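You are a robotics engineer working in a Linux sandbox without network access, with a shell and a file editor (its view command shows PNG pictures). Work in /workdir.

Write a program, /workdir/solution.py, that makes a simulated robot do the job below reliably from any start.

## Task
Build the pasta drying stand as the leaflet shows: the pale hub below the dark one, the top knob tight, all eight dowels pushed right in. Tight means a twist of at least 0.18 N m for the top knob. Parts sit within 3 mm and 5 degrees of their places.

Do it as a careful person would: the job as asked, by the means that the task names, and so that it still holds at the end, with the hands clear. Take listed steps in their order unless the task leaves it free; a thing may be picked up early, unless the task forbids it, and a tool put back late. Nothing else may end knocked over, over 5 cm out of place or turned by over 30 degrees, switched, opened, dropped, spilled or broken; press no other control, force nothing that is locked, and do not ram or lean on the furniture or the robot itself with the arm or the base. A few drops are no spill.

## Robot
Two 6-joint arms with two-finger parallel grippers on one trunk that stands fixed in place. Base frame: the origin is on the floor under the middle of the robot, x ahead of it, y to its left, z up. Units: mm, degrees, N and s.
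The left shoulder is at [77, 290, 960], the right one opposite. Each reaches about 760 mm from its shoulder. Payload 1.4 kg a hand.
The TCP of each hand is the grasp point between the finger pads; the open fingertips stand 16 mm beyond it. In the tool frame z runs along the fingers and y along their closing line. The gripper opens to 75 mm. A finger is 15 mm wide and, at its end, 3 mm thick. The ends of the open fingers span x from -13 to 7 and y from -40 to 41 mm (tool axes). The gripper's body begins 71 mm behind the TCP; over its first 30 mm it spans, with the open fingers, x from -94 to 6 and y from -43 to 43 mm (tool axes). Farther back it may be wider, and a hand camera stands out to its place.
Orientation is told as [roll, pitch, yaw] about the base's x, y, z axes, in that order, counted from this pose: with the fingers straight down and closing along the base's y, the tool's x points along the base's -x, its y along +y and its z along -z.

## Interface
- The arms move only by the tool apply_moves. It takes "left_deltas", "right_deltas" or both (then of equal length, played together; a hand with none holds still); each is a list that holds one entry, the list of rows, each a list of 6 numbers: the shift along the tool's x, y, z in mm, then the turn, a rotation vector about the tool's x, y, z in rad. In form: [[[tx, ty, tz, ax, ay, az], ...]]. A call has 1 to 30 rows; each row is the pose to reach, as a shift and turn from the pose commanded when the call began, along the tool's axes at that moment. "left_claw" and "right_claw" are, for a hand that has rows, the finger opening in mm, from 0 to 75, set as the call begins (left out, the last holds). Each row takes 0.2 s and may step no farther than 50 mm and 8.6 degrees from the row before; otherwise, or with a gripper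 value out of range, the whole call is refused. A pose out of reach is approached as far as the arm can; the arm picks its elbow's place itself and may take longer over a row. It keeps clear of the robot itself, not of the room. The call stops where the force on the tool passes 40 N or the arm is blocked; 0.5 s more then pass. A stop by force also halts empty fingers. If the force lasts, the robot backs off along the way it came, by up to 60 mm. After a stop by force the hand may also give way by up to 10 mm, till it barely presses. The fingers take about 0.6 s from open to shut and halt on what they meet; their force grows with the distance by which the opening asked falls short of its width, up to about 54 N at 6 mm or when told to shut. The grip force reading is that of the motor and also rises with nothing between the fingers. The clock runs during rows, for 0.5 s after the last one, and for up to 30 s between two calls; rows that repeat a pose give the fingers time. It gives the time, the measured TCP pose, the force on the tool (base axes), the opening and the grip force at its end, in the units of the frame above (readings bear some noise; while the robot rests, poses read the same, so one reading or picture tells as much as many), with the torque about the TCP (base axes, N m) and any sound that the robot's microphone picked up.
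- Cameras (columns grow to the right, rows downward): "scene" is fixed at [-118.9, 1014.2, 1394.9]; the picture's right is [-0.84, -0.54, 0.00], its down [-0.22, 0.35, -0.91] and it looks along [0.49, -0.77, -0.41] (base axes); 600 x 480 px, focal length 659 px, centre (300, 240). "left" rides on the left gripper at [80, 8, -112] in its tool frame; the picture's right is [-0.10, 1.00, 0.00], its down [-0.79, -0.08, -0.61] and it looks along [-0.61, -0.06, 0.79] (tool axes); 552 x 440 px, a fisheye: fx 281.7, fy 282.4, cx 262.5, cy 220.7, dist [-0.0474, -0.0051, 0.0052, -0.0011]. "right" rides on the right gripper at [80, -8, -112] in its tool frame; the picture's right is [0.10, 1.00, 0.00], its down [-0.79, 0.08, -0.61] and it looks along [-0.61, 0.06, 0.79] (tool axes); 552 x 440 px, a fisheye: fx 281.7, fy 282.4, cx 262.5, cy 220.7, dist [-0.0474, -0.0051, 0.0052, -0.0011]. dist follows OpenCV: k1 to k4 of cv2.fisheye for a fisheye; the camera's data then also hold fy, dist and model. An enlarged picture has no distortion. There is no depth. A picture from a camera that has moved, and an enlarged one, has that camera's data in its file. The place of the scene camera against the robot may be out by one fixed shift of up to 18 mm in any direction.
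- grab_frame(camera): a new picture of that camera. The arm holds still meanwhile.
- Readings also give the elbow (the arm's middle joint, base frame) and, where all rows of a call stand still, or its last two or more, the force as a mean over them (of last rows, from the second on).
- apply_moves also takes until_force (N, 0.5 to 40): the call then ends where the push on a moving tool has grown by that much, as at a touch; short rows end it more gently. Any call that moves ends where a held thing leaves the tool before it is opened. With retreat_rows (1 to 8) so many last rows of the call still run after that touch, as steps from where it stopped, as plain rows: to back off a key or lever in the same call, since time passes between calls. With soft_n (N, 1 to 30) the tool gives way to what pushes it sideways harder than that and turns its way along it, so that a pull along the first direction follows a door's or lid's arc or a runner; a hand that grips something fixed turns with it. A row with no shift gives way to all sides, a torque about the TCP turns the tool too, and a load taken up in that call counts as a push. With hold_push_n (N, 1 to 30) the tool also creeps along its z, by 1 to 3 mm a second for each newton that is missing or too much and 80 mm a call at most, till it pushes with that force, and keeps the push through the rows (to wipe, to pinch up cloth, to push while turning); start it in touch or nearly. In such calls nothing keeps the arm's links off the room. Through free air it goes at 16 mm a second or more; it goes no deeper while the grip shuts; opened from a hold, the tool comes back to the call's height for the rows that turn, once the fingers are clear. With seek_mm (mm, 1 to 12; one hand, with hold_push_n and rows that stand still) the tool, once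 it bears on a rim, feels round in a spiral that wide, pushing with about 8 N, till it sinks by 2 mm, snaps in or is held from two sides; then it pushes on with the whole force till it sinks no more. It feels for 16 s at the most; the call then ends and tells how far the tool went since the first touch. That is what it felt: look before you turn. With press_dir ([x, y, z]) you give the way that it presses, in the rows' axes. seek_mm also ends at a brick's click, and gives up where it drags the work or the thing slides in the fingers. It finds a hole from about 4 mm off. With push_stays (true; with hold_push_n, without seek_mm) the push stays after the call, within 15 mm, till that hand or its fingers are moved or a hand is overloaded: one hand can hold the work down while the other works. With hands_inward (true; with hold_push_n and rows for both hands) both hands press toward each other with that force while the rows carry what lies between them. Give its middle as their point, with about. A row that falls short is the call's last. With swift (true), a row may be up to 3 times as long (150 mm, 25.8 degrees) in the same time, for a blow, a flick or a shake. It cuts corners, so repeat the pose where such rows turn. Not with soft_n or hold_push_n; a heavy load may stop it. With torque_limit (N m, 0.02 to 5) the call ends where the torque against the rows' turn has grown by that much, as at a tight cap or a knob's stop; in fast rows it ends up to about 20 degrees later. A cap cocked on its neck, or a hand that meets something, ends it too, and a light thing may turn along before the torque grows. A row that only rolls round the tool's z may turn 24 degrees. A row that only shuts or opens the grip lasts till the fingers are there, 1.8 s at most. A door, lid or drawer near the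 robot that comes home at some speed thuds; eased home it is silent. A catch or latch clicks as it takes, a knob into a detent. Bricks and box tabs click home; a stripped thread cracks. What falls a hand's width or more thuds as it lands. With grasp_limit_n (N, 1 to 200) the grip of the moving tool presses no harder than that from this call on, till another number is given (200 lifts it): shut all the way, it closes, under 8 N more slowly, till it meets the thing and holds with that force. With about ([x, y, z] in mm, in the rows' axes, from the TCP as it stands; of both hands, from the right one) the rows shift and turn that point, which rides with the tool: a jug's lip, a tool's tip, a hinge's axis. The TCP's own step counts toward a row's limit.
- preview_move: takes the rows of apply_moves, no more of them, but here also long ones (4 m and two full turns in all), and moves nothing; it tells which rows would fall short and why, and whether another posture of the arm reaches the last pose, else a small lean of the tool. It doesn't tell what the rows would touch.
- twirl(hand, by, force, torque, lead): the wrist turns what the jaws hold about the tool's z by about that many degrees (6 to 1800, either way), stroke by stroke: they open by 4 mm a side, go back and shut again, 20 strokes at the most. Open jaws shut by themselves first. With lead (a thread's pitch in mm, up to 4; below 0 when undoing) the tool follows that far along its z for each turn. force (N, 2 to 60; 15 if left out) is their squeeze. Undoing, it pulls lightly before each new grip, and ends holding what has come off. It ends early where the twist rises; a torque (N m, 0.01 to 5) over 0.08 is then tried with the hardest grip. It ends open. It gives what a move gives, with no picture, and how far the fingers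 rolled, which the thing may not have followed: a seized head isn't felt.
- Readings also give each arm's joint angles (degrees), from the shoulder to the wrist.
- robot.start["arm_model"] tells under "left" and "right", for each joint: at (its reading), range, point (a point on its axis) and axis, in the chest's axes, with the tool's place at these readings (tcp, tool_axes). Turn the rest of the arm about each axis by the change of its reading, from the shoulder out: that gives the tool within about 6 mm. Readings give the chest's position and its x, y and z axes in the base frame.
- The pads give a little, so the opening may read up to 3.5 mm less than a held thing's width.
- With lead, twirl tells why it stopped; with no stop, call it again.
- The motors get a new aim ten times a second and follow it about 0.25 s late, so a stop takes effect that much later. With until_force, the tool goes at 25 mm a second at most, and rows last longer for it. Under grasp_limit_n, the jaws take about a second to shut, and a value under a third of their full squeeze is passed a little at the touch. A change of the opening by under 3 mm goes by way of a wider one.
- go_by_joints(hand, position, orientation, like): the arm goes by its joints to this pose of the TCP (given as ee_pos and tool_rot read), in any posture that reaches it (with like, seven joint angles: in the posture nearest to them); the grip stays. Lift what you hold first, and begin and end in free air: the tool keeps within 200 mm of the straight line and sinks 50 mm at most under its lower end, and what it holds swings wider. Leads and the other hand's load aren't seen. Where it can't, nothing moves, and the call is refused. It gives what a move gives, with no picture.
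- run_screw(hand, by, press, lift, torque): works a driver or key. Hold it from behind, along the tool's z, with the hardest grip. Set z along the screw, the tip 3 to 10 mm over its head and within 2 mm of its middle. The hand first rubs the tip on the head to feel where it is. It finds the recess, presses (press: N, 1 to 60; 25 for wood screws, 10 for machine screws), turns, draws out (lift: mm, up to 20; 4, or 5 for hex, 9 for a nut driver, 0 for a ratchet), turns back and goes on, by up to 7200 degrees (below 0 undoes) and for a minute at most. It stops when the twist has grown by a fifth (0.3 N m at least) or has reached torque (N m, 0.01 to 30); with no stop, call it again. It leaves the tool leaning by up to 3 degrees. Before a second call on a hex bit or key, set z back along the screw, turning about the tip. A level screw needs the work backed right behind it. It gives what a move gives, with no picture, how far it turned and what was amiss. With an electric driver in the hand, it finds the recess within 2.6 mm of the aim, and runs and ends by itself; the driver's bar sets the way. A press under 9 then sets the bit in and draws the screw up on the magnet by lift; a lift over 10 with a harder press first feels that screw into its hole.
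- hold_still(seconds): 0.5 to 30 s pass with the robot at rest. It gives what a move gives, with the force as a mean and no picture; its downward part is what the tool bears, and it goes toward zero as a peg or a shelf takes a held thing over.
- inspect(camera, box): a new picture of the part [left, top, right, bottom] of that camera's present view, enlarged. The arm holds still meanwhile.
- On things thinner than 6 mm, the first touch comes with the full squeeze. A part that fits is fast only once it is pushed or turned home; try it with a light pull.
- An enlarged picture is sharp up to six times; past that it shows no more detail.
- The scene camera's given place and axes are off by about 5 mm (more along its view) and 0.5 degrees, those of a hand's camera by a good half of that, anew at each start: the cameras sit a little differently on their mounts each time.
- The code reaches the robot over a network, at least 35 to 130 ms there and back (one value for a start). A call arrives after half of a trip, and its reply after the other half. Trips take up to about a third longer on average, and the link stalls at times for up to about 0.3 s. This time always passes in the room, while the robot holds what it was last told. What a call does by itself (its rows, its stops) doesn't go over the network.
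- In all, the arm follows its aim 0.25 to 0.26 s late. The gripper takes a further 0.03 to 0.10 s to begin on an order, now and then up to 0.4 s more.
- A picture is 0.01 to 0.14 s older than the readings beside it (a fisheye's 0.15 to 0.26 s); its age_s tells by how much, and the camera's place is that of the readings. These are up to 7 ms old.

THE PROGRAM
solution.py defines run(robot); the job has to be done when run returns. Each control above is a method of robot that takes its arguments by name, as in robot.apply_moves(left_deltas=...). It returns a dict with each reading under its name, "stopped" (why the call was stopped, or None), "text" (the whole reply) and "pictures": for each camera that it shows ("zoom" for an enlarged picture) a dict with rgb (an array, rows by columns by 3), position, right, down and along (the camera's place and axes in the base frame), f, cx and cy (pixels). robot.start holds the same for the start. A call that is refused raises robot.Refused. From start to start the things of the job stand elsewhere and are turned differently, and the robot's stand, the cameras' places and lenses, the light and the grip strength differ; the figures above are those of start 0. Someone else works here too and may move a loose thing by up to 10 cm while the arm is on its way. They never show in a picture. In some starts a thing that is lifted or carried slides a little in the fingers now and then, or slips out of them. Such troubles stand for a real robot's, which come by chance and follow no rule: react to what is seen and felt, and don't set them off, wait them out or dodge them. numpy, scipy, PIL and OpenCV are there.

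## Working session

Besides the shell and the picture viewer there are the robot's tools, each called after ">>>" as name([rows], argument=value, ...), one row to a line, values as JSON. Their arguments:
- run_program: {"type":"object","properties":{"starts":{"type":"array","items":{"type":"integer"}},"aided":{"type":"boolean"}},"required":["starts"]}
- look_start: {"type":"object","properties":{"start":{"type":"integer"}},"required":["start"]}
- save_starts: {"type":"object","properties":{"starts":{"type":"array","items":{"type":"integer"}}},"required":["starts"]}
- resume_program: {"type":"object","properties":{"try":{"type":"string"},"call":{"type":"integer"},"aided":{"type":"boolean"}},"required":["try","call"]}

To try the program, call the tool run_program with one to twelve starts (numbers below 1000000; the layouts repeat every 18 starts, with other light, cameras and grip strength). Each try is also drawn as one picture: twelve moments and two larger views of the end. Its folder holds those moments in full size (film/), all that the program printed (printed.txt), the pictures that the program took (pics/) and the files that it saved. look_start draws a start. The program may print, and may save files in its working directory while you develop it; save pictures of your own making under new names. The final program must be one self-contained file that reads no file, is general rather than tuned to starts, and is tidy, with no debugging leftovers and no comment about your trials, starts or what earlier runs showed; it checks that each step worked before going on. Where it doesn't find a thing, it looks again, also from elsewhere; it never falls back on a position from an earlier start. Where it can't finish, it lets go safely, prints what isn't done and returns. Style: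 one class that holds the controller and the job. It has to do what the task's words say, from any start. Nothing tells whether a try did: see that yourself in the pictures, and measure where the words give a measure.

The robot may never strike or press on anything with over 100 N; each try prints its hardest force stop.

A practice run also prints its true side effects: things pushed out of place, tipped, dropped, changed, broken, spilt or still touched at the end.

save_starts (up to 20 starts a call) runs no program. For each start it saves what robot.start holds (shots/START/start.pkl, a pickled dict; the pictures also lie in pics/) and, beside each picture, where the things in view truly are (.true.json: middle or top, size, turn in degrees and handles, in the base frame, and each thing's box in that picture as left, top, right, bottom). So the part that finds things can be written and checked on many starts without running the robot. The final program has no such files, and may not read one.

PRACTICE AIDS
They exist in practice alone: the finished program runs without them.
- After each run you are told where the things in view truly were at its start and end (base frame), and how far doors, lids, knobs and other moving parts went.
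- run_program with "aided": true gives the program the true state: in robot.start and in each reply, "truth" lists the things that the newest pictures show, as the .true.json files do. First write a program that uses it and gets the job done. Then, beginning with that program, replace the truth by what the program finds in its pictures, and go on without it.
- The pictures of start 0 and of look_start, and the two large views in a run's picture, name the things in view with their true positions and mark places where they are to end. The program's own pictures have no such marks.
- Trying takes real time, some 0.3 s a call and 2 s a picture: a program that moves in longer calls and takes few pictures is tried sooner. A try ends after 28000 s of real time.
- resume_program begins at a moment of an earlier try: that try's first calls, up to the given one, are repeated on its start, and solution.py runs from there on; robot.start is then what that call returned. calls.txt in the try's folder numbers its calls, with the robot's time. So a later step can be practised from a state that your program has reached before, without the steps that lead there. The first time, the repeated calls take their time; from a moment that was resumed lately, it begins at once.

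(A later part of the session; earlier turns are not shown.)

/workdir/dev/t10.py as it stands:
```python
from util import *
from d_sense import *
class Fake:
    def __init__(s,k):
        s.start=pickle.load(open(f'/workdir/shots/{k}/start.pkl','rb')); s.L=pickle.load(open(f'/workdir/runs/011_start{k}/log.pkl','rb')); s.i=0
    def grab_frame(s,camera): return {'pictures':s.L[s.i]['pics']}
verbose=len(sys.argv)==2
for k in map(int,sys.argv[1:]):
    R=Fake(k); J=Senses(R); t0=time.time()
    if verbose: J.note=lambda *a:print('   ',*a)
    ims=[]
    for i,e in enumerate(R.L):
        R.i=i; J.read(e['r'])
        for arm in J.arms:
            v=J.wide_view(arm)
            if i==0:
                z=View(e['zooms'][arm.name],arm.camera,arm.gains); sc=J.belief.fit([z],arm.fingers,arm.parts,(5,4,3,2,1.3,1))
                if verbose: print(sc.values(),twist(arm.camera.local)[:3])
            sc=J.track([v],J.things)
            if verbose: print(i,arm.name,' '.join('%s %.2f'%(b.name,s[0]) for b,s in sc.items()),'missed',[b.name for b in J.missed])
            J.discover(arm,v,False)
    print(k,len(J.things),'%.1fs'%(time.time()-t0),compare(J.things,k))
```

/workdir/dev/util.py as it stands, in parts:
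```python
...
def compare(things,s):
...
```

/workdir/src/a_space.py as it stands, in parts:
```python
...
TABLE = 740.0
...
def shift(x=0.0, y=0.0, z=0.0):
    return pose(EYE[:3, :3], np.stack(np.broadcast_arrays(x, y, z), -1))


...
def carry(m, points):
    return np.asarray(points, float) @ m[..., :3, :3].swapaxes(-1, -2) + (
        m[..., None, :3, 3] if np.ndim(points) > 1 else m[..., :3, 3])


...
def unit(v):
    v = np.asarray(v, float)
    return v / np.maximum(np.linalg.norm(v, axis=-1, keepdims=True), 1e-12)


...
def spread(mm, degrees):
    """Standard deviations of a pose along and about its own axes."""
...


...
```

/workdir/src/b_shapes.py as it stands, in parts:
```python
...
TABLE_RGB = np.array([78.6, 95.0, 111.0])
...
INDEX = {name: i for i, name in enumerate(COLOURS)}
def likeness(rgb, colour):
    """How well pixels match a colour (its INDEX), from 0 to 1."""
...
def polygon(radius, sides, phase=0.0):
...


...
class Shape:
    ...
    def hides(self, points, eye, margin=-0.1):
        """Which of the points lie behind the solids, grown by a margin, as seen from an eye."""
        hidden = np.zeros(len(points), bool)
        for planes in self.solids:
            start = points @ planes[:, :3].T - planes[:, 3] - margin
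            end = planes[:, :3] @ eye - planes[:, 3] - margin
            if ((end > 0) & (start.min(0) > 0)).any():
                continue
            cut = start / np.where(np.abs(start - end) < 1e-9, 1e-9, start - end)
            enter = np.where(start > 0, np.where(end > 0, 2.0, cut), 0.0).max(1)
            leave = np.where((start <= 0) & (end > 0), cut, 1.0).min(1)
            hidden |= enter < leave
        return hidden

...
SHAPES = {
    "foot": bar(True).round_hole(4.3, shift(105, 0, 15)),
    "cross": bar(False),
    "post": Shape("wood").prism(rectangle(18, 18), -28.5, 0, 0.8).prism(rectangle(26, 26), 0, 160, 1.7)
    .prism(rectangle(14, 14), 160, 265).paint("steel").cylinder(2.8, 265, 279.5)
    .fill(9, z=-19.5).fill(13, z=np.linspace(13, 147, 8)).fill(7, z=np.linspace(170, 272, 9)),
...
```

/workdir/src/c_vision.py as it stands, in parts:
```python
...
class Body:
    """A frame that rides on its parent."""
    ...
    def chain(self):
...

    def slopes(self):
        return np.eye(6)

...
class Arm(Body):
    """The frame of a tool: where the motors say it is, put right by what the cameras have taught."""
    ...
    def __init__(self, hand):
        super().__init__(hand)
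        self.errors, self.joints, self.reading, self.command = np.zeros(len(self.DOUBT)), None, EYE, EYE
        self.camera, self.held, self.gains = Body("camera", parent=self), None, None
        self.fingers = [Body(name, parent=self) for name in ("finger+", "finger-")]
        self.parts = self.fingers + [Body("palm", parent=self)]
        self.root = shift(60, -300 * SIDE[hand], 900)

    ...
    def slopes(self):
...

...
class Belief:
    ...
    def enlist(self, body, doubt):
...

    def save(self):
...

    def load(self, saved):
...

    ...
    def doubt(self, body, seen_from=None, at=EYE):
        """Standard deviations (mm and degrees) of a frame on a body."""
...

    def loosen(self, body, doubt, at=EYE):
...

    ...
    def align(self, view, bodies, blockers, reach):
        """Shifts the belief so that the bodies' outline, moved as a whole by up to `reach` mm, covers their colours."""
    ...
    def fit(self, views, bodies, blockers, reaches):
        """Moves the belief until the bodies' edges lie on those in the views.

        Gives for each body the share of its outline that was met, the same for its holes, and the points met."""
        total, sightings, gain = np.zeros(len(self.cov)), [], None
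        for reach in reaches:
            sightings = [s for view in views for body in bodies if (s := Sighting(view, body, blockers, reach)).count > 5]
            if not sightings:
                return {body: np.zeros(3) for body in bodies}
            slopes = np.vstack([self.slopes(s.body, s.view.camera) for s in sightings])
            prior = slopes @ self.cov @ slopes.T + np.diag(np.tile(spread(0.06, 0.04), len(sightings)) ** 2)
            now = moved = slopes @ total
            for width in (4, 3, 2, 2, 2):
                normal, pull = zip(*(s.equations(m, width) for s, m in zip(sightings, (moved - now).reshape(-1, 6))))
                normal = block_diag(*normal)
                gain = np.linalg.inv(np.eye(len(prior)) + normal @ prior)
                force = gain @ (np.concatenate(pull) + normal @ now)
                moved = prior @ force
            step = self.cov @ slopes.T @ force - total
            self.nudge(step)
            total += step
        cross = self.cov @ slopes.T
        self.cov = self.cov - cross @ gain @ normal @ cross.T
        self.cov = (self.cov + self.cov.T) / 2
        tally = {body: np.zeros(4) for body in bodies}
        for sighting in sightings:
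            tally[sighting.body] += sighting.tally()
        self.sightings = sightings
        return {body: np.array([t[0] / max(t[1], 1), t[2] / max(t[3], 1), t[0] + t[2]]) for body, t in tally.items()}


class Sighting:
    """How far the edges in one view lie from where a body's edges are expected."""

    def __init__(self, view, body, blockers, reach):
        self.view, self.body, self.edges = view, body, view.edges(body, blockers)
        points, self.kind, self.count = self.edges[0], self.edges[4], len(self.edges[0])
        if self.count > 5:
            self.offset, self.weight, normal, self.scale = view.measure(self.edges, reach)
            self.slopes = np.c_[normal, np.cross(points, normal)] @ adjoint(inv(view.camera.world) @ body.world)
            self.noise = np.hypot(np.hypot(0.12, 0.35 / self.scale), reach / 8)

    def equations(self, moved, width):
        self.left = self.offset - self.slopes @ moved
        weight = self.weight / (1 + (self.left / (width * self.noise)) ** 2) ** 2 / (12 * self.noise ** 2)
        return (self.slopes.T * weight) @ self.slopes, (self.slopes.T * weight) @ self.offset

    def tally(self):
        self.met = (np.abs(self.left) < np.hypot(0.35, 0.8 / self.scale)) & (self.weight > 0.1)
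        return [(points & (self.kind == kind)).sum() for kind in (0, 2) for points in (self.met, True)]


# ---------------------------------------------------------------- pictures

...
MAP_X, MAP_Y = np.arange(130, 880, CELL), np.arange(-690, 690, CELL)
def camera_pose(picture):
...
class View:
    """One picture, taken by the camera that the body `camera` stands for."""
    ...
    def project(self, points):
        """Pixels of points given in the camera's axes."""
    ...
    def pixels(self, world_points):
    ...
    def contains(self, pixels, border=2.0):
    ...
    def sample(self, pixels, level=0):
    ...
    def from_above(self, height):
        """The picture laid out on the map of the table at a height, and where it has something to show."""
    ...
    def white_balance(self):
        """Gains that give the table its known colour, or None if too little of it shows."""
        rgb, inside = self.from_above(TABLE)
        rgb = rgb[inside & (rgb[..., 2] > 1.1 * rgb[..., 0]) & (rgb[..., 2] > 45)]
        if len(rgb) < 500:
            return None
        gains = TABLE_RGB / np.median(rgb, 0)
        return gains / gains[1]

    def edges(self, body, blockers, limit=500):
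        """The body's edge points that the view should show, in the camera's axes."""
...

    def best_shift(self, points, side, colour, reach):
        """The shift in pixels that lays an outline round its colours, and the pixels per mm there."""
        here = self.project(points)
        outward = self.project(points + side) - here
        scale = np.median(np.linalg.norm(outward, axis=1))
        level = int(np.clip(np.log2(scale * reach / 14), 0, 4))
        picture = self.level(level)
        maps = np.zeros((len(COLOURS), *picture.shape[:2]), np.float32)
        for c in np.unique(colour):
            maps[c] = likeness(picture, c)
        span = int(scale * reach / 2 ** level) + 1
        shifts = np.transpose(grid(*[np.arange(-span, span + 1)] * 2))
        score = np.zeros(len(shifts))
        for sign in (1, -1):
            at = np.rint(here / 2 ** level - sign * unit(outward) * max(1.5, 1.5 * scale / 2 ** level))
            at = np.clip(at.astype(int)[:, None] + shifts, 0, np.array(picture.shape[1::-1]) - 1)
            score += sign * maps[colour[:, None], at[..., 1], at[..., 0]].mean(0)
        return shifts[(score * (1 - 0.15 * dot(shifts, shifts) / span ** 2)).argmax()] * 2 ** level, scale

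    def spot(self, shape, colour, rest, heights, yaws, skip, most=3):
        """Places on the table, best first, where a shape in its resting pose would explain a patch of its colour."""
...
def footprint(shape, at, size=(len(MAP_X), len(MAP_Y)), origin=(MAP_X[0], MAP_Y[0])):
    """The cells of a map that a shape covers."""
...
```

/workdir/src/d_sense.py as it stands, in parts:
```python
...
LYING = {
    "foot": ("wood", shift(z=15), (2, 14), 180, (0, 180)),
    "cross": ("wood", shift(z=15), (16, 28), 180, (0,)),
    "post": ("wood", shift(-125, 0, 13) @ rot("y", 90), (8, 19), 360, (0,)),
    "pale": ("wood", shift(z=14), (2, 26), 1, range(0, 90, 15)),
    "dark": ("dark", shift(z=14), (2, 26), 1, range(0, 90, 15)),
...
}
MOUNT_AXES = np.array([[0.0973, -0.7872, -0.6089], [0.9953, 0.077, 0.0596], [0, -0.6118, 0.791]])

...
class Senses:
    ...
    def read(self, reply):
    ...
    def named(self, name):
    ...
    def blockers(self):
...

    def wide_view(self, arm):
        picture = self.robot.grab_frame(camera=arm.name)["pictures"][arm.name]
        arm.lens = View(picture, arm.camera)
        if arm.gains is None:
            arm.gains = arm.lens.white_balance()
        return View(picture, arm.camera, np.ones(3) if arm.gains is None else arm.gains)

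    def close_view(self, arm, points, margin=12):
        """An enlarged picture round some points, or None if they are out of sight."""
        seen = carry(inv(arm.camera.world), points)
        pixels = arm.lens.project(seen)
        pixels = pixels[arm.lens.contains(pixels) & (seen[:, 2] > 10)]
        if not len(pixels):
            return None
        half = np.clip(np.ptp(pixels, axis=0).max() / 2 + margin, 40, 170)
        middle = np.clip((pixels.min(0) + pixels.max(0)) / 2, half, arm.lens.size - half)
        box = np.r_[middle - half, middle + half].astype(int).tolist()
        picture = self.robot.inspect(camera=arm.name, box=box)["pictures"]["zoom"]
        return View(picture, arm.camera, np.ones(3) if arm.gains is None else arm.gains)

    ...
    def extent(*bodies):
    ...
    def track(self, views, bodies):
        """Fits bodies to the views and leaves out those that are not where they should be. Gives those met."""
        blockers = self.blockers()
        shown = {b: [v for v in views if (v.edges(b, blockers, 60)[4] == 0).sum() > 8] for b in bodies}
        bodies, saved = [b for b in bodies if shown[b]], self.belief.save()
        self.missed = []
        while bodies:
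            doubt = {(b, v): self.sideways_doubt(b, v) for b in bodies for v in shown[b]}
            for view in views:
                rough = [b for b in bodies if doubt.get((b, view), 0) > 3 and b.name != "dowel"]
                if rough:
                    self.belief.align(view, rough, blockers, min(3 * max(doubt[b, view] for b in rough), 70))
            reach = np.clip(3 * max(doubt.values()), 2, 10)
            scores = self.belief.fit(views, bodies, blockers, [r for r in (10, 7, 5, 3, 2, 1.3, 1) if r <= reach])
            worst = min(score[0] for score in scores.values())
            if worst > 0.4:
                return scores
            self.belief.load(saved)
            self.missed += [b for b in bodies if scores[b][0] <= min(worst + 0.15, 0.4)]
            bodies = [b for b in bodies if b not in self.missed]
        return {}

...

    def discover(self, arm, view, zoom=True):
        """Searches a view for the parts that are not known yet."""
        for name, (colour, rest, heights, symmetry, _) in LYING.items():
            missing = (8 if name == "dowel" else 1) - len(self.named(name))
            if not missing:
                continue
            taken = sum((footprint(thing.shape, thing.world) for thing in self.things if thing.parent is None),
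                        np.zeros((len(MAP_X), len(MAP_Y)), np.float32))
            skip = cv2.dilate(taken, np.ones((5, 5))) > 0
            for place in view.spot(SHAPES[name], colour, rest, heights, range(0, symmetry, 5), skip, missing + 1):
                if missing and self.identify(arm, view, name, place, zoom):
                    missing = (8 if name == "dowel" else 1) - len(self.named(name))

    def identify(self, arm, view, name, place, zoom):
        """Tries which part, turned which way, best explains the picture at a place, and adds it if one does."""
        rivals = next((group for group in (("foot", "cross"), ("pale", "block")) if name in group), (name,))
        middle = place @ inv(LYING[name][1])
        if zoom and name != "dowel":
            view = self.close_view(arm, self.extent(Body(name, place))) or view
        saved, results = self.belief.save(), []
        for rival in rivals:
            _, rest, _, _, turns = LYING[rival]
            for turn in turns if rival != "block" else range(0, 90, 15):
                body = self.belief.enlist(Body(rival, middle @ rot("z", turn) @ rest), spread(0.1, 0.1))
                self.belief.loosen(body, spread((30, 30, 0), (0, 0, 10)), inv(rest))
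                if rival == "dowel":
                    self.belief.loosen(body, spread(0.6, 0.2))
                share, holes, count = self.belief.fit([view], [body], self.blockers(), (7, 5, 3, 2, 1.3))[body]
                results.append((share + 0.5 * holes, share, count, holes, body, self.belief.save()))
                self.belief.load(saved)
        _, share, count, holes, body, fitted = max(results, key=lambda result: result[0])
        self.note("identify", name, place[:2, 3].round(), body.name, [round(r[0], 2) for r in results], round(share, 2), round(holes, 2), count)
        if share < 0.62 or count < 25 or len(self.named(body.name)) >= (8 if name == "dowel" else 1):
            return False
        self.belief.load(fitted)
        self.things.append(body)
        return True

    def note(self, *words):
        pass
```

```bash
cd /workdir; python3 - <<'E'
import re
p='src/b_shapes.py'; s=open(p).read()
s=s.replace("if ((end > 0) & (start.min(0) > 0)).any():","if (end < 0).all() or ((end > 0) & (start.min(0) > 0)).any():")
open(p,'w').write(s)
p='src/d_sense.py'; s=open(p).read()
s=s.replace("""[round(r[0], 2) for r in results], round(share, 2), round(holes, 2), count)""","""np.round(sorted(r[0] for r in results)[-2:], 2), round(share, 2), round(holes, 2), count)""")
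open(p,'w').write(s)
E
cat > dev/t11.py <<'E'
from util import *
from d_sense import *
# colour of top faces relative to the table
for k in (0,1,4,6,10,14,15,17):
    L=pickle.load(open(f'/workdir/runs/011_start{k}/log.pkl','rb')); out=[]
    for i in (0,3):
        p=L[i]['pics']['right']; v=View(p,Body('c',camera_pose(p)))
        rgb,ins=v.from_above(TABLE); t=np.median(rgb[ins&(rgb[...,2]>1.1*rgb[...,0])&(rgb[...,2]>45)],0)
        im=p['rgb']*TABLE_RGB/t
        m=(likeness(im,INDEX['dark'])>0.5)&(likeness(im,INDEX['wood'])<0.5); w=likeness(im,INDEX['wood'])>0.9
        v=View(p,v.camera,TABLE_RGB/t)
        for n in ('dark',):
            c=v.spot(SHAPES[n],'dark',shift(z=14),(2,26),[0],np.zeros((len(MAP_X),len(MAP_Y)),bool),3)
            out+=['%s%s'%(q[:2,3].astype(int),np.median(v.sample(v.pixels(carry(q,np.c_[polygon(19,12),np.full(12,14)]))[:,None])[:,0],0).astype(int)) for q in c]
    print(k,t,*out)
E
cd dev; export OMP_NUM_THREADS=1 OPENBLAS_NUM_THREADS=1; python3 t11.py; python3 t10.py 0 | cut -c1-200 | head -36
```

```text
0 [ 82.37  96.99 106.6 ] [ 490 -339][78 57 43] [ 397 -297][146 117  77] [ 733 -273][110  86  62] [ 493 -351][79 57 42] [ 733 -282][111  86  57] [ 700 -144][136 110  78]
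1 [ 91.8  108.47 124.1 ] [ 475 -219][71 52 40] [ 367 -261][145 116  78] [724 300][120 101  79] [ 475 -243][73 54 41] [ 565 -267][115  87  58] [442 -12][135 108  77]
4 [ 79.42  90.34 100.65] [ 361 -249][72 52 39] [ 262 -219][117  92  62] [ 472 -231][108  83  54] [ 478 -234][120  91  60] [589 222][140 113  79]
6 [105.31 123.31 137.2 ] [ 448 -330][77 57 44] [ 295 -261][142 114  77] [ 550 -339][120  92  61] [ 457 -327][78 59 45] [ 556 -336][118  91  61] [400 -87][149 125  90]
10 [77.37 90.15 99.92] [ 247 -351][138 109  74] [ 376 -318][84 60 45] [ 457 -411][135 104  68] [ 463 -414][134 103  68] [673  69][117  96  70] [583 -66][132 106  74]
14 [ 97.06 113.23 125.45] [ 439 -399][83 60 44] [ 595 -342][119  93  61] [ 337 -384][150 121  81] [ 442 -390][77 57 44] [ 598 -336][115  90  59] [580 147][131 107  76]
15 [ 80.72  98.19 117.4 ] [ 289 -375][150 122  83] [ 394 -366][80 58 44] [ 559 -336][122  92  60] [ 568 -342][117  90  60] [ 493 -171][145 118  83] [502  12][130 102  73]
17 [ 88.8  104.72 114.5 ] [ 385 -165][66 49 37] [ 319 -252][142 114  76] [ 430 -270][112  86  57] [ 391 -162][70 52 39] [ 436 -267][118  88  59] [571  81][136 112  79]
dict_values([array([ 0.99,  0.  , 82.  ]), array([ 0.99,  0.  , 82.  ])]) [  78.28    8.48 -110.95]
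0 left  missed []
    identify foot [706. -30.] cross [0.85 1.44] 0.94 1.0 166.0
    identify foot [490. 156.] foot [0.31 0.39] 0.35 0.08 54.0
    identify post [450. 410.] post [0.45] 0.45 0.0 88.0
    identify post [673. 263.] post [0.44] 0.44 0.0 134.0
    identify pale [ 736. -270.] block [1.   1.01] 0.75 0.54 112.0
    identify pale [469. 147.] block [0.95 0.95] 0.61 0.68 98.0
    identify dark [469. 144.] dark [0.48 0.61] 0.33 0.56 87.0
    identify dark [532. 153.] dark [0.49 0.49] 0.38 0.22 79.0
    identify spacer [ 550. -153.] spacer [1.2  1.21] 0.83 0.75 125.0
    identify disc [520. 666.] disc [0.36 0.39] 0.31 0.17 28.0
    identify disc [ 856. -453.] disc [0.72 0.75] 0.56 0.36 74.0
    identify dowel [499. 342.] dowel [0.91] 0.91 0.0 149.0
    identify dowel [457. 348.] dowel [0.83] 0.83 0.0 152.0
    identify dowel [418. 363.] dowel [0.97] 0.97 0.0 179.0
    identify dowel [580. 324.] dowel [0.86] 0.86 0.0 131.0
    identify dowel [592. 273.] dowel [0.4] 0.4 0.0 59.0
    identify dowel [700. 297.] dowel [0.95] 0.95 0.0 132.0
    identify dowel [625. 336.] dowel [0.97] 0.97 0.0 144.0
    identify dowel [544. 342.] dowel [0.95] 0.95 0.0 151.0
    identify dowel [661. 309.] dowel [0.83] 0.83 0.0 109.0
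dict_values([array([ 0.96,  0.  , 81.  ]), array([ 0.98,  0.  , 82.  ])]) [  79.13   -6.69 -110.73]
0 right cross 0.96 block 0.53 spacer 0.84 dowel 1.00 dowel 0.84 dowel 0.83 dowel 0.83 dowel 1.00 dowel 0.90 missed []
    identify foot [565. 147.] foot [1.07 1.32] 0.84 0.96 202.0
    identify post [ 395. -222.] post [0.58] 0.58 0.0 66.0
    identify pale [ 406. -294.] pale [1.18 1.2 ] 0.9 0.61 196.0
    identify dark [ 496. -339.] dark [1.25 1.27] 0.94 0.65 202.0
    identify disc [ 511. -441.] disc [1.27 1.28] 0.81 0.94 121.0
    identify knob [ 397. -405.] knob [0.85] 0.85 0.0 60.0
1 left cross 0.89 dowel 0.93 dowel 0.98 dowel 0.99 dowel 0.81 dowel 0.91 dowel 0.93 dowel 0.59 foot 0.98 pale 0.82 dark 0.94 disc 0.68 knob 0.96 missed []
1 right cross 0.99 spacer 0.98 dowel 0.89 dowel 0.84 dowel 0.84 dowel 0.58 dowel 0.85 foot 0.87 pale 0.92 dark 1.00 disc 0.77 knob 0.96 missed []
    identify post [180. 426.] post [0.14] 0.14 0.0 26.0
2 left cross 0.91 block 0.78 spacer 1.00 dowel 0.99 dowel 0.91 dowel 0.83 dowel 0.95 dowel 0.95 dowel 0.91 dowel 0.98 dowel 0.69 foot 0.98 pale 0.75 dark 0.97 disc 0.61 knob 0.94 missed []
    identify post [ 413. -225.] post [0.92] 0.92 0.0 173.0
2 right cross 0.98 block 0.69 spacer 1.00 dowel 0.88 dowel 0.83 dowel 0.83 dowel 0.90 dowel 0.84 dowel 0.85 dowel 0.84 dowel 0.84 foot 0.94 pale 1.00 dark 0.91 disc 0.73 knob 0.93 post 0.81 missed []
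```

```bash
cd /workdir; python3 - <<'E'
p='src/d_sense.py'; s=open(p).read()
a=s.index("    def wide_view"); b=s.index("    def close_view")
s=s[:a]+'''    def wide_view(self, arm):
        picture = self.robot.grab_frame(camera=arm.name)["pictures"][arm.name]
        arm.lens = View(picture, arm.camera)
        gains = arm.lens.white_balance()
        if gains is not None and not arm.balanced:
            arm.gains, arm.balanced = gains / gains[1], True
        return View(picture, arm.camera, arm.gains * (1.0 if gains is None else gains[1]))

'''+s[b:]
s=s.replace("View(picture, arm.camera, np.ones(3) if arm.gains is None else arm.gains)","View(picture, arm.camera, arm.gains)")
s=s.replace('''        middle = place @ inv(LYING[name][1])
''','''        middle, outline = place @ inv(LYING[name][1]), view.pixels(self.extent(Body(name, place)))
        covered = np.any([part.shape.hides(carry(inv(part.world), self.extent(Body(name, place))),
                                           (inv(part.world) @ arm.camera.world)[:3, 3], 3) for part in arm.parts], 0)
        if not view.contains(outline, 5).all() or covered.mean() > 0.1:
            return False
        if name in ("pale", "block", "dark"):
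            top = view.sample(view.pixels(carry(place, np.c_[polygon(19, 12), np.full(12, 14)]))[:, None])
            if (np.median(top[..., 1]) < 72) != (name == "dark"):
                return False
''')
s=s.replace("if share < 0.62 or","if share < 0.7 or")
open(p,'w').write(s)
p='src/c_vision.py'; s=open(p).read()
s=s.replace("""        gains = TABLE_RGB / np.median(rgb, 0)
        return gains / gains[1]
""","""        return TABLE_RGB / np.median(rgb, 0)
""")
s=s.replace("""self.camera, self.held, self.gains = Body("camera", parent=self), None, None""","""self.camera, self.held, self.gains, self.balanced = Body("camera", parent=self), None, np.ones(3), False""")
open(p,'w').write(s)
E
cd dev; export OMP_NUM_THREADS=1 OPENBLAS_NUM_THREADS=1; python3 t10.py 0 1 4 6 10 14 15 17
```

```text
0 17 13.9s blo(-17,33|8) spa(-13,21|27) dow(-13,14|1) foo(-36,23|4) pal(-2,11|4) dar(1,18|3) dis(10,18|2) dow(-6,27|3) dow(-9,15|4) dow(-7,25|4) dow(-7,26|3) dow(-9,26|1) dow(-10,25|1) cro(-22,33|5) dow(-44,24|4) pos(-0,13|2)
1 17 7.1s cro(-8,11|2) pos(-3,9|1) blo(1,12|2) dar(-0,10|2) dow(-16,12|1) dow(-16,12|1) foo(-10,17|1) pal(0,7|0) spa(2,8|-3) dow(-15,18|1) dow(-15,16|1) dow(-15,18|1) dow(-15,17|1) dow(-15,14|1) dow(-15,15|1) dis(-1,12|-9)
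4 16 7.1s foo(-3,3|0) blo(149,695|9) spa(-2,3|4) dow(-3,7|-0) dow(-4,10|-0) dow(-5,6|-0) dow(-6,6|0) pos(-2,2|-0) pal(-3,0|1) dar(-2,0|-0) dis(-1,0|6) dow(0,12|-1) dow(-1,11|-1) dow(-2,11|-0) dow(-3,11|-0)
6 17 11.4s foo(-4,-0|0) spa(-3,-1|-4) dis(-4,-1|-8) dow(-3,0|0) dow(-3,1|0) cro(-3,-0|-0) pal(-6,-0|-0) dar(-5,-1|0) blo(-5,-2|-0) dow(-78,-129|-81) dow(-21,-145|-88) dow(-2,-1|-0) dow(-24,-81|-90) dow(-8,-11|-0) pos(-3,0|-0) dow(-3,-0|-0)
10 16 10.2s foo(1,-2|0) dow(3,1|-1) dow(3,1|-1) dow(-0,1|-1) dow(1,1|-1) dow(1,1|-1) cro(3,-3|-0) pal(-2,-0|-0) dar(-1,-2|-1) spa(-1,-4|-0) dis(-1,-2|-4) blo(-2,-3|-0) dow(100,-253|59) dow(131,-301|55) dow(2,1|-1)
14 17 12.9s blo(-239,445|23) dow(-2,11|-0) dow(-4,3|-0) dow(-5,2|0) foo(-3,-6|-0) pal(-5,-7|-1) dar(-4,-8|-0) dow(-1,-2|-1) dow(-2,-36|-1) dow(1,6|-1) spa(2,-27|40) dis(-2,-22|-25) pos(-1,-7|0) dow(-1,7|-0) dow(-36,-536|-81) cro(16,1|-0)
15 17 10.0s cro(-0,6|1) spa(4,8|-26) dow(-5,8|0) foo(-0,5|1) pal(5,3|0) dar(5,4|0) blo(6,6|1) dow(-4,10|0) dow(-4,11|1) dow(-4,11|0) dow(-4,12|0) dow(-4,11|1) dow(-3,13|1) dow(-4,8|1) pos(4,4|0) dis(8,4|8)
17 17 7.9s foo(-18,7|2) dar(-4,9|4) dow(11,5|2) dow(11,3|2) dow(-31,10|2) cro(-17,16|2) pos(-7,4|2) pal(-2,6|2) spa(-5,4|6) dis(-11,6|-4) blo(-1,11|2) dow(13,12|2) dow(12,8|2) dow(14,12|2) dow(12,10|2) dow(12,8|2)
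```

```bash
cd /workdir; python3 - <<'E'
p='src/d_sense.py'; s=open(p).read()
s=s.replace("def discover(self, arm, view, zoom=True):","def discover(self, arm, view, names, zoom=True):")
s=s.replace("""        for name, (colour, rest, heights, symmetry, _) in LYING.items():
            missing""","""        for name in names:
            colour, rest, heights, symmetry, _ = LYING[name]
            missing""")
s=s.replace("""                results.append((share + 0.5 * holes, share, count, holes, body, self.belief.save()))
""","""                alone = view.on_table(body, self.blockers()) > (0.55 if rival == "dowel" else 0.35)
                results.append((share + 0.5 * holes, share * alone, count, holes, body, self.belief.save()))
""")
s=s.replace("""    def note(self""","""    def review(self, looks):
        \"\"\"Goes through the looks again with fresh doubts, and forgets the things that most of them deny.\"\"\"
        now, votes = self.reply, dict.fromkeys(self.things, 0)
        self.belief.cov[:] = 0
        for arm in self.arms:
            self.belief.cov[arm.slot, arm.slot] = np.diag(Arm.DOUBT ** 2)
            self.belief.loosen(arm.camera, spread(2.5, 0.4))
        for thing in self.things:
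            self.loosen_on_table(thing, 25, 5)
        for reply, arm, view, bodies in looks:
            self.read(reply)
            for thing in self.track([view], bodies or self.things):
                votes[thing] = votes.get(thing, 0) + 1
            for thing in self.missed:
                votes[thing] = votes.get(thing, 0) - 1
        self.things = [thing for thing in self.things if votes[thing] > 0]
        self.read(now)

    def loosen_on_table(self, thing, mm, degrees):
        middle = shift(*self.extent(thing).mean(0))
        self.belief.loosen(thing, spread((mm, mm, 0.6 if thing.name == "dowel" else 0.1), (0.1, 0.1, degrees)),
                           inv(thing.world) @ middle)

    def note(self""")
s=s.replace("""                body = self.belief.enlist(Body(rival, middle @ rot("z", turn) @ rest), spread(0.1, 0.1))
                self.belief.loosen(body, spread((30, 30, 0), (0, 0, 10)), inv(rest))
                if rival == "dowel":
                    self.belief.loosen(body, spread(0.6, 0.2))
""","""                body = self.belief.enlist(Body(rival, middle @ rot("z", turn) @ rest), np.zeros(6))
                self.loosen_on_table(body, 30, 10)
""")
s=s.replace("""                share, holes, count = self.belief.fit([view], [body], self.blockers(), (7, 5, 3, 2, 1.3))[body]""","""                self.belief.align(view, [body], self.blockers(), 35 if name in ("foot", "cross", "post", "dowel") else 10)
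                share, holes, count = self.belief.fit([view], [body], self.blockers(), (9, 7, 5, 3, 2, 1.3))[body]""")
open(p,'w').write(s)
p='src/c_vision.py'; s=open(p).read()
s=s.replace("""    def best_shift(""","""    def on_table(self, body, blockers):
        \"\"\"The share of a body's outline that has the table behind it.\"\"\"
        points, _, side, _, kind = self.edges(body, blockers)
        if not (kind == 0).any():
            return 0.0
        outside = self.project((points + side * (2 + points[:, 2:] / 150))[kind == 0])
        return np.mean(likeness(self.sample(outside[:, None]), INDEX["table"]) > 0.2)

    def best_shift(""")
open(p,'w').write(s)
E
cat > dev/t10.py <<'E'
from util import *
from d_sense import *
class Fake:
    def __init__(s,k):
        s.start=pickle.load(open(f'/workdir/shots/{k}/start.pkl','rb')); s.L=pickle.load(open(f'/workdir/runs/011_start{k}/log.pkl','rb')); s.i=0
    def grab_frame(s,camera): return {'pictures':s.L[s.i]['pics']}
verbose=len(sys.argv)==2
for k in map(int,sys.argv[1:]):
    R=Fake(k); J=Senses(R); t0=time.time()
    if verbose: J.note=lambda *a:print('   ',*a)
    looks=[]
    for i in (0,1,2,3):
        e=R.L[i]; R.i=i; J.read(e['r'])
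        for arm in J.arms:
            v=J.wide_view(arm)
            if i==0:
                z=View(e['zooms'][arm.name],arm.camera,arm.gains); sc=J.belief.fit([z],arm.fingers,arm.parts,(5,4,3,2,1.3,1)); looks.append((e['r'],arm,z,arm.fingers))
            sc=J.track([v],J.things); looks.append((e['r'],arm,v,None))
            J.discover(arm,v,[n for n in LYING if n!='dowel'],False)
    print(k,len(J.things),'%.1fs'%(time.time()-t0),compare(J.things,k))
    for it in range(2):
        J.review(looks)
        for r,arm,v,b in looks[::-1]:
            if not b and len(J.things)<17: J.read(r); J.track([v],J.things); J.discover(arm,v,LYING,False)
        print(k,len(J.things),'%.1fs'%(time.time()-t0),compare(J.things,k))
E
cd dev; export OMP_NUM_THREADS=1 OPENBLAS_NUM_THREADS=1; (python3 t10.py 0 1 4 6 > /tmp/o1 &  python3 t10.py 10 14 15 17 > /tmp/o2; wait); cat /tmp/o1 /tmp/o2
```

```text
0 9 7.5s blo(-4,17|9) spa(-0,9|-20) foo(-16,9|4) pal(5,3|4) dar(9,7|2) dis(17,5|-3) cro(-7,33|3) pos(5,3|3)
0 17 13.9s blo(-1,6|2) spa(-3,4|-16) foo(-21,5|1) pal(-2,3|-0) dar(-2,4|-0) dis(-0,3|-2) cro(-5,24|1) pos(-2,3|1) dow(-2,-301|23) dow(-4,7|1) dow(-5,7|1) dow(-5,8|1) dow(-5,7|1) dow(-6,7|1) dow(-6,7|1) dow(-7,7|1)
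0 17 22.1s blo(4,-5|1) spa(2,-4|-12) foo(-9,1|0) pal(-1,-3|-1) dar(-0,-4|-1) dis(-0,-5|-1) cro(4,15|-0) dow(12,8|-0) dow(12,8|-0) dow(10,9|-0) dow(10,9|-0) dow(7,11|0) dow(5,5|0) dow(4,5|0) pos(2,-4|0) dow(5,-266|22)
1 9 6.3s cro(-10,11|2) pos(-5,9|1) blo(-0,13|2) dar(-2,10|2) foo(-14,16|1) pal(-1,7|1) spa(1,8|-2) dis(-3,13|-9)
1 17 12.7s cro(-12,10|2) pos(-7,9|1) blo(-3,12|2) dar(-4,10|2) foo(-15,15|1) pal(-3,7|1) spa(-2,8|0) dis(-6,12|-5) dow(-19,14|1) dow(-19,14|2) dow(-19,12|1) dow(-19,13|1) dow(-19,10|1) dow(-21,24|1) dow(-21,19|1) dow(-20,9|1)
1 17 16.6s cro(-10,9|1) pos(-6,8|1) blo(-3,10|2) dar(-4,8|1) foo(-12,14|1) pal(-3,6|0) spa(-2,7|1) dis(-5,10|-3) dow(-15,15|1) dow(-15,15|0) dow(-16,13|1) dow(-15,14|1) dow(-16,11|1) dow(-18,28|1) dow(-17,10|1) dow(-16,13|1)
4 9 5.9s foo(-6,3|0) blo(141,690|10) spa(-6,3|4) pos(-4,3|-0) pal(-4,1|1) dar(-3,2|0) dis(-2,2|1) cro(-6,4|1)
4 15 11.7s foo(-6,2|0) blo(140,690|9) spa(-7,3|2) pos(-4,2|-0) pal(-5,1|1) dar(-4,1|-0) dis(-3,2|0) cro(-7,4|1) dow(-8,5|-0) dow(-8,4|-0) dow(-8,4|-0) dow(-9,4|-0) dow(-8,4|-0) dow(-9,3|0)
4 16 18.5s foo(-6,2|0) blo(142,691|9) spa(-5,3|1) pos(-4,2|-0) pal(-4,0|1) dar(-3,1|-0) dis(-3,1|1) cro(-5,5|1) dow(-6,6|-0) dow(-6,4|-0) dow(-7,4|-0) dow(-8,4|-0) dow(-7,4|-0) dow(-9,3|0) dow(-7,8|-0)
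6 9 6.7s foo(-5,-1|0) spa(-5,-2|-4) dis(-5,-1|-8) cro(-4,-2|-0) pal(-7,-1|-0) dar(-6,-2|0) blo(-6,-3|-0) pos(-4,-1|-0)
6 17 10.4s foo(-5,-1|0) spa(-5,-2|-2) dis(-6,-2|-5) cro(-5,-2|-0) pal(-7,-1|-0) dar(-7,-2|-0) blo(-8,-3|-0) pos(-6,-1|-0) dow(-85,-126|-83) dow(-2,-3|-1) dow(-3,-3|-0) dow(-2,-2|-0) dow(-3,-1|-0) dow(-4,-1|-0) dow(-3,-0|-0) dow(-4,-2|-0)
6 17 17.8s foo(-4,-1|0) spa(-2,-3|1) dis(-3,-2|-3) cro(-2,-2|-0) pal(-7,-1|-1) dar(-6,-3|-0) pos(-4,-1|-0) dow(-79,-143|-85) dow(1,-1|-1) dow(0,-1|-1) dow(1,0|-1) dow(1,2|-0) dow(-1,0|-0) dow(-1,1|-0) dow(1,0|-1) blo(-6,-4|-0)
10 8 6.9s foo(-2,-0|0) cro(-2,-0|-0) pal(-3,-0|0) dar(-2,-1|-0) spa(-2,-1|-5) dis(-1,-1|3) blo(-2,-1|0)
10 16 17.3s foo(-2,-3|0) cro(-0,-3|-0) pal(-4,-1|-0) dar(-3,-2|-1) spa(-3,-4|-3) dis(-3,-3|1) blo(-4,-3|-0) dow(128,-257|58) dow(1,-1|-1) dow(1,-1|-1) dow(1,0|-1) dow(-1,4|-1) dow(-2,1|-1) dow(0,0|-1) dow(1,0|-1)
10 16 29.7s foo(-1,-3|0) cro(0,-4|-0) pal(-3,-2|-0) dar(-3,-3|-1) spa(-2,-4|-2) dis(-3,-3|0) blo(-4,-3|-0) dow(2,-0|-1) dow(2,-0|-1) dow(2,1|-1) dow(1,0|-1) dow(-1,0|-1) dow(0,0|-1) dow(1,0|-1) dow(135,-259|58)
14 8 8.3s blo(-228,432|21) foo(2,-18|-1) cro(7,-17|-2) pal(-5,-14|-2) dar(-5,-17|-1) spa(-8,-20|-10) dis(0,-15|11)
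14 17 16.3s blo(-246,452|23) foo(-9,5|1) cro(-11,6|0) pal(-6,3|-0) dar(-5,4|0) dis(-8,3|8) pos(-5,3|1) spa(-4,4|-0) dow(-12,9|0) dow(-13,8|0) dow(-13,8|0) dow(-14,7|0) dow(-14,7|1) dow(-13,8|0) dow(-12,27|0) dow(-14,6|1)
14 17 20.9s blo(-245,451|23) foo(-7,5|1) cro(-10,6|0) pal(-4,2|0) dar(-4,2|0) dis(-7,2|7) pos(-3,2|1) spa(-2,3|0) dow(-11,10|0) dow(-11,9|0) dow(-11,16|0) dow(-12,7|1) dow(-13,7|1) dow(-11,9|-0) dow(-10,34|0) dow(-13,6|1)
15 8 6.9s cro(-5,10|2) spa(-1,13|-26) foo(-4,8|1) pal(3,6|0) dar(2,8|2) blo(1,12|1) dis(5,10|8)
15 16 15.0s cro(-3,8|1) spa(0,10|-23) foo(-3,6|1) pal(3,5|-0) dar(2,7|1) blo(2,9|1) dis(4,8|6) dow(-8,15|1) dow(-7,11|1) dow(-7,10|0) dow(-7,10|1) dow(-6,8|0) dow(-7,7|0) dow(-7,7|0) dow(-6,8|0)
15 17 22.5s cro(0,6|1) spa(4,6|-18) foo(-0,4|1) pal(4,3|-0) dar(4,4|1) blo(5,6|1) dis(6,4|5) dow(-2,12|1) dow(-2,11|0) dow(-3,10|0) dow(-2,10|0) dow(-3,9|0) dow(-4,7|0) dow(-3,7|0) dow(-3,9|0) pos(4,3|0)
17 9 8.0s foo(-19,7|2) dar(3,8|5) cro(-2,13|1) pos(2,4|1) pal(4,6|1) spa(2,4|2) dis(-1,6|-7) blo(9,9|2)
17 16 16.5s foo(-18,8|2) dar(-4,9|3) cro(-17,16|2) pos(-7,5|2) pal(-1,7|2) spa(-5,5|2) dis(-11,7|-3) blo(-1,11|2) dow(13,12|2) dow(13,10|2) dow(12,7|2) dow(13,9|2) dow(11,5|2) dow(-31,9|2) dow(-31,9|2)
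17 17 26.6s foo(-17,7|2) dar(-3,8|3) cro(-15,15|2) pos(-6,3|2) pal(-1,6|2) spa(-4,4|2) dis(-10,6|-1) blo(-0,10|2) dow(15,12|1) dow(16,10|1) dow(14,8|2) dow(15,9|2) dow(14,5|2) dow(-29,10|2) dow(-29,10|2) dow(13,4|2)
```

```bash
cd /workdir; python3 - <<'E'
p='src/c_vision.py'; s=open(p).read()
a=s.index("        tally = {body: np.zeros(4)"); b=s.index("class Sighting")
s=s[:a]+'''        self.sightings = sightings
        return {body: Match([s for s in sightings if s.body is body]) for body in bodies}


class Match:
    """How well a body was met: the shares of its outline, of its least met side and of its holes' rims."""

    def __init__(self, sightings=()):
        self.share = self.weakest = self.holes = self.count = 0.0
        if sightings:
            met, kind = (np.concatenate(column) for column in zip(*((s.met(), s.kind) for s in sightings)))
            self.share, self.holes = (met[kind == k].sum() / max((kind == k).sum(), 1) for k in (0, 2))
            self.count, self.weakest = met[kind != 1].sum(), max(s.weakest() for s in sightings)


'''+s[b:]
s=s.replace("return {body: np.zeros(3) for body in bodies}","return {body: Match() for body in bodies}")
s=s.replace("""        Gives for each body the share of its outline that was met, the same for its holes, and the points met.\"\"\"""","""        Gives the Match of each body.\"\"\"""")
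a=s.index("    def tally(self)"); b=s.index("# ---------------------------------------------------------------- pictures")
s=s[:a]+'''    def met(self):
        return (np.abs(self.left) < np.hypot(0.35, 0.8 / self.scale)) & (self.weight > 0.1)

    def weakest(self):
        outline = self.kind == 0
        normal, met = self.slopes[outline, :3], self.met()[outline]
        ray = unit(carry(inv(self.body.world) @ self.view.camera.world, [0, 0, 0]))
        normal = unit(normal - dot(normal, ray)[:, None] * ray)
        slack = np.eye(3) * 0.7 + np.outer(ray, ray) * len(normal)
        return np.linalg.eigvals(np.linalg.solve(normal.T @ normal + slack, normal[met].T @ normal[met] + slack)).real.min()


'''+s[b:]
open(p,'w').write(s)
p='src/d_sense.py'; s=open(p).read()
s=s.replace("worst = min(score[0] for","worst = min(score.share for").replace("scores[b][0] <=","scores[b].share <=")
a=s.index("    def discover("); b=s.index("    def review(")
s=s[:a]+'''    def lacking(self, name):
        return len(self.named(name)) < (8 if name == "dowel" else 1)

    def discover(self, arm, view, names, zoom=True):
        """Searches a view for parts that are not known yet."""
        for name in names:
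            colour, rest, heights, symmetry, _ = LYING[name]
            while self.lacking(name):
                taken = sum((footprint(thing.shape, thing.world) for thing in self.things if thing.parent is None),
                            np.zeros((len(MAP_X), len(MAP_Y)), np.float32))
                skip = cv2.dilate(taken, np.ones((5, 5))) > 0
                places = view.spot(SHAPES[name], colour, rest, heights, range(0, symmetry, 5), skip)
                if not any(self.identify(arm, view, name, place, zoom) for place in places):
                    break

    def identify(self, arm, view, name, place, zoom):
        """Tries which part, turned which way, best explains the picture at a place, and adds it if one does."""
        corners = self.extent(Body(name, place), *([Body("rod", place @ ROD_IN_BLOCK)] if name == "block" else []))
        covered = np.any([part.shape.hides(carry(inv(part.world), corners), carry(inv(part.world) @ arm.camera.world, [0, 0, 0]), 3)
                          for part in arm.parts], 0)
        if not view.contains(view.pixels(corners), 5).all() or covered.mean() > 0.1:
            return False
        if view.on_table(Body(name, place), arm.parts) < 0.2:
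            return False
        if name in ("pale", "block", "dark"):
            top = view.sample(view.pixels(carry(place, np.c_[polygon(19, 12), np.full(12, 14)]))[:, None])
            if (np.median(top[..., 1]) < 72) != (name == "dark"):
                return False
        if zoom:
            view = self.close_view(arm, corners)
        saved, results = self.belief.save(), []
        for rival in ("foot", "cross") if name in ("foot", "cross") else (name,):
            _, rest, _, _, turns = LYING[rival]
            for turn in turns:
                body = self.belief.enlist(Body(rival, place @ inv(rest) @ rot("z", turn) @ rest), np.zeros(6))
                self.loosen_on_table(body, 30, 10)
                group = [body] + ([self.belief.enlist(Body("rod", ROD_IN_BLOCK, body), spread(0.5, 1.5))]
                                  if name == "block" else [])
                blockers = self.blockers() + group
                matches = list(self.belief.fit([view], group, blockers, (9, 7, 5, 3, 2, 1.3)).values())
                match, alone = matches[0], view.on_table(body, blockers) > (0.6 if name == "dowel" else 0.35)
                good = alone and match.weakest > 0.5 and match.count > 25 and min(m.share for m in matches) > 0.65
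                results.append((match.share + 0.5 * match.holes, good, group, self.belief.save(), vars(match), view.on_table(body, blockers), matches[-1].share))
                self.belief.load(saved)
        _, good, group, fitted, *more = max(results, key=lambda result: result[0])
        self.note("identify", name, place[:2, 3].round(), group[0].name, good, np.round(sorted(r[0] for r in results)[-2:], 2), np.round(list(more[0].values()) + more[1:], 2))
        if not good or not self.lacking(group[0].name):
            return False
        self.belief.load(fitted)
        self.things += group
        return True

'''+s[b:]
s=s.replace("MOUNT_AXES = np.array([[0.0973, -0.7872, -0.6089], [0.9953, 0.077, 0.0596], [0, -0.6118, 0.791]])","ROD_IN_BLOCK = shift(z=63)")
s=s.replace("""            self.loosen_on_table(thing, 25, 5)
""","""            if thing.parent:
                self.belief.loosen(thing, spread(0.5, 1.5))
            else:
                self.loosen_on_table(thing, 25, 5)
""")
s=s.replace("if votes[thing] > 0]","if votes[thing.chain()[-1]] > 0]")
open(p,'w').write(s)
p='dev/util.py'; s=open(p).read()
s=s.replace("s.met)","s.met())")
open(p,'w').write(s)
p='dev/t10.py'; s=open(p).read()
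s=s.replace("<17","<18").replace("range(2)","range(1)").replace("    print(k,len(J.things),'%.1fs'%(time.time()-t0),compare(J.things,k))\n    for","    for").replace("compare(J.things,k))","compare(J.things,k),J.belief.doubt(J.things[0]))")
open(p,'w').write(s)
E
cd dev; export OMP_NUM_THREADS=1 OPENBLAS_NUM_THREADS=1; (python3 t10.py 0 1 4 6 > /tmp/o1 &  python3 t10.py 10 14 15 17 > /tmp/o2; wait); cat /tmp/o1 /tmp/o2
```

```text
0 16 17.9s pal(318,13|-40) spa(-6,1|-4) foo(-6,3|0) dar(-6,1|-1) dis(-5,0|-0) cro(-6,2|0) pos(-6,1|0) dow(-6,5|1) dow(-7,5|0) dow(-5,4|0) dow(-6,5|0) dow(-7,5|0) dow(-7,4|1) dow(-7,5|1) dow(3,-359|23) [2.96 1.63 0.1  0.1  0.1  1.08]
1 17 20.0s cro(-12,10|2) pos(-7,9|1) dar(-4,10|1) foo(-14,15|1) spa(-2,8|1) dis(-5,12|-0) blo(-3,12|2) rod(-2,11|2) dow(-19,15|1) dow(-19,15|1) dow(-19,13|1) dow(-18,14|1) dow(-19,11|1) pal(-3,7|-37) dow(-19,10|1) dow(-19,10|1) [2.22 1.58 0.09 0.09 0.07 0.27]
4 15 14.8s foo(-6,3|0) spa(-6,3|1) pos(-4,3|-0) pal(-4,1|1) dar(-4,2|-0) dis(-3,2|3) cro(-6,4|1) blo(-3,2|0) rod(-3,2|0) dow(-8,5|-0) dow(-8,4|-0) dow(-8,4|-0) dow(-8,3|-0) dow(-9,3|0) [1.86 1.56 0.09 0.09 0.08 0.26]
6 18 14.2s foo(-5,-1|0) dis(-6,-2|-4) cro(-5,-2|-0) pal(-8,-1|-1) dar(-7,-2|-0) blo(-8,-3|-0) rod(-8,-3|-0) spa(-5,-3|-8) pos(-6,-1|-0) dow(-51,-147|-82) dow(-3,-3|-0) dow(-4,-3|-0) dow(-3,-2|-0) dow(-3,-1|-0) dow(-4,-1|-0) dow(-4,-0|-0) dow(-3,-0|-1) [1.79 1.52 0.09 0.1  0.07 0.26]
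10 17 18.4s foo(-1,-2|0) cro(-0,-3|-0) pal(-3,-1|0) dar(-3,-2|-1) spa(-2,-4|-3) dis(-2,-3|1) blo(-3,-3|-0) rod(-3,-3|-0) dow(134,-258|58) dow(1,-1|-1) dow(1,-0|-1) dow(1,0|-1) dow(0,1|-1) dow(0,0|-1) dow(-2,0|-1) dow(-0,-0|-1) [1.69 2.43 0.08 0.09 0.06 0.28]
14 18 19.5s foo(-7,5|1) pal(-2,3|1) dar(-2,4|1) cro(-11,6|1) spa(-0,4|14) blo(-3,7|1) rod(-3,7|1) pos(-3,3|1) dow(-14,10|0) dow(-14,9|1) dow(-14,8|1) dow(-14,7|1) dow(-14,6|1) dow(-13,9|1) dis(-6,3|9) dow(-14,6|1) dow(-11,-117|-78) [2.3  1.6  0.09 0.09 0.07 0.27]
15 17 16.9s cro(-4,10|2) spa(1,12|-24) foo(-3,8|1) pal(3,6|0) dar(3,8|1) blo(3,11|1) rod(3,11|1) pos(1,7|1) dis(6,9|7) dow(-10,17|1) dow(-9,12|1) dow(-9,13|1) dow(-9,12|1) dow(-9,14|1) dow(-9,12|1) dow(-9,11|1) [2.41 1.57 0.09 0.09 0.07 0.27]
17 16 14.3s foo(-19,9|2) dar(-4,11|4) dis(-12,8|4) cro(-19,18|2) pos(-8,6|2) pal(-1,8|2) spa(-5,6|3) blo(-0,13|3) rod(-0,13|3) dow(10,15|2) dow(11,12|2) dow(10,11|2) dow(9,9|2) dow(9,6|2) dow(-33,11|2) [1.96 1.83 0.09 0.09 0.07 0.28]
```

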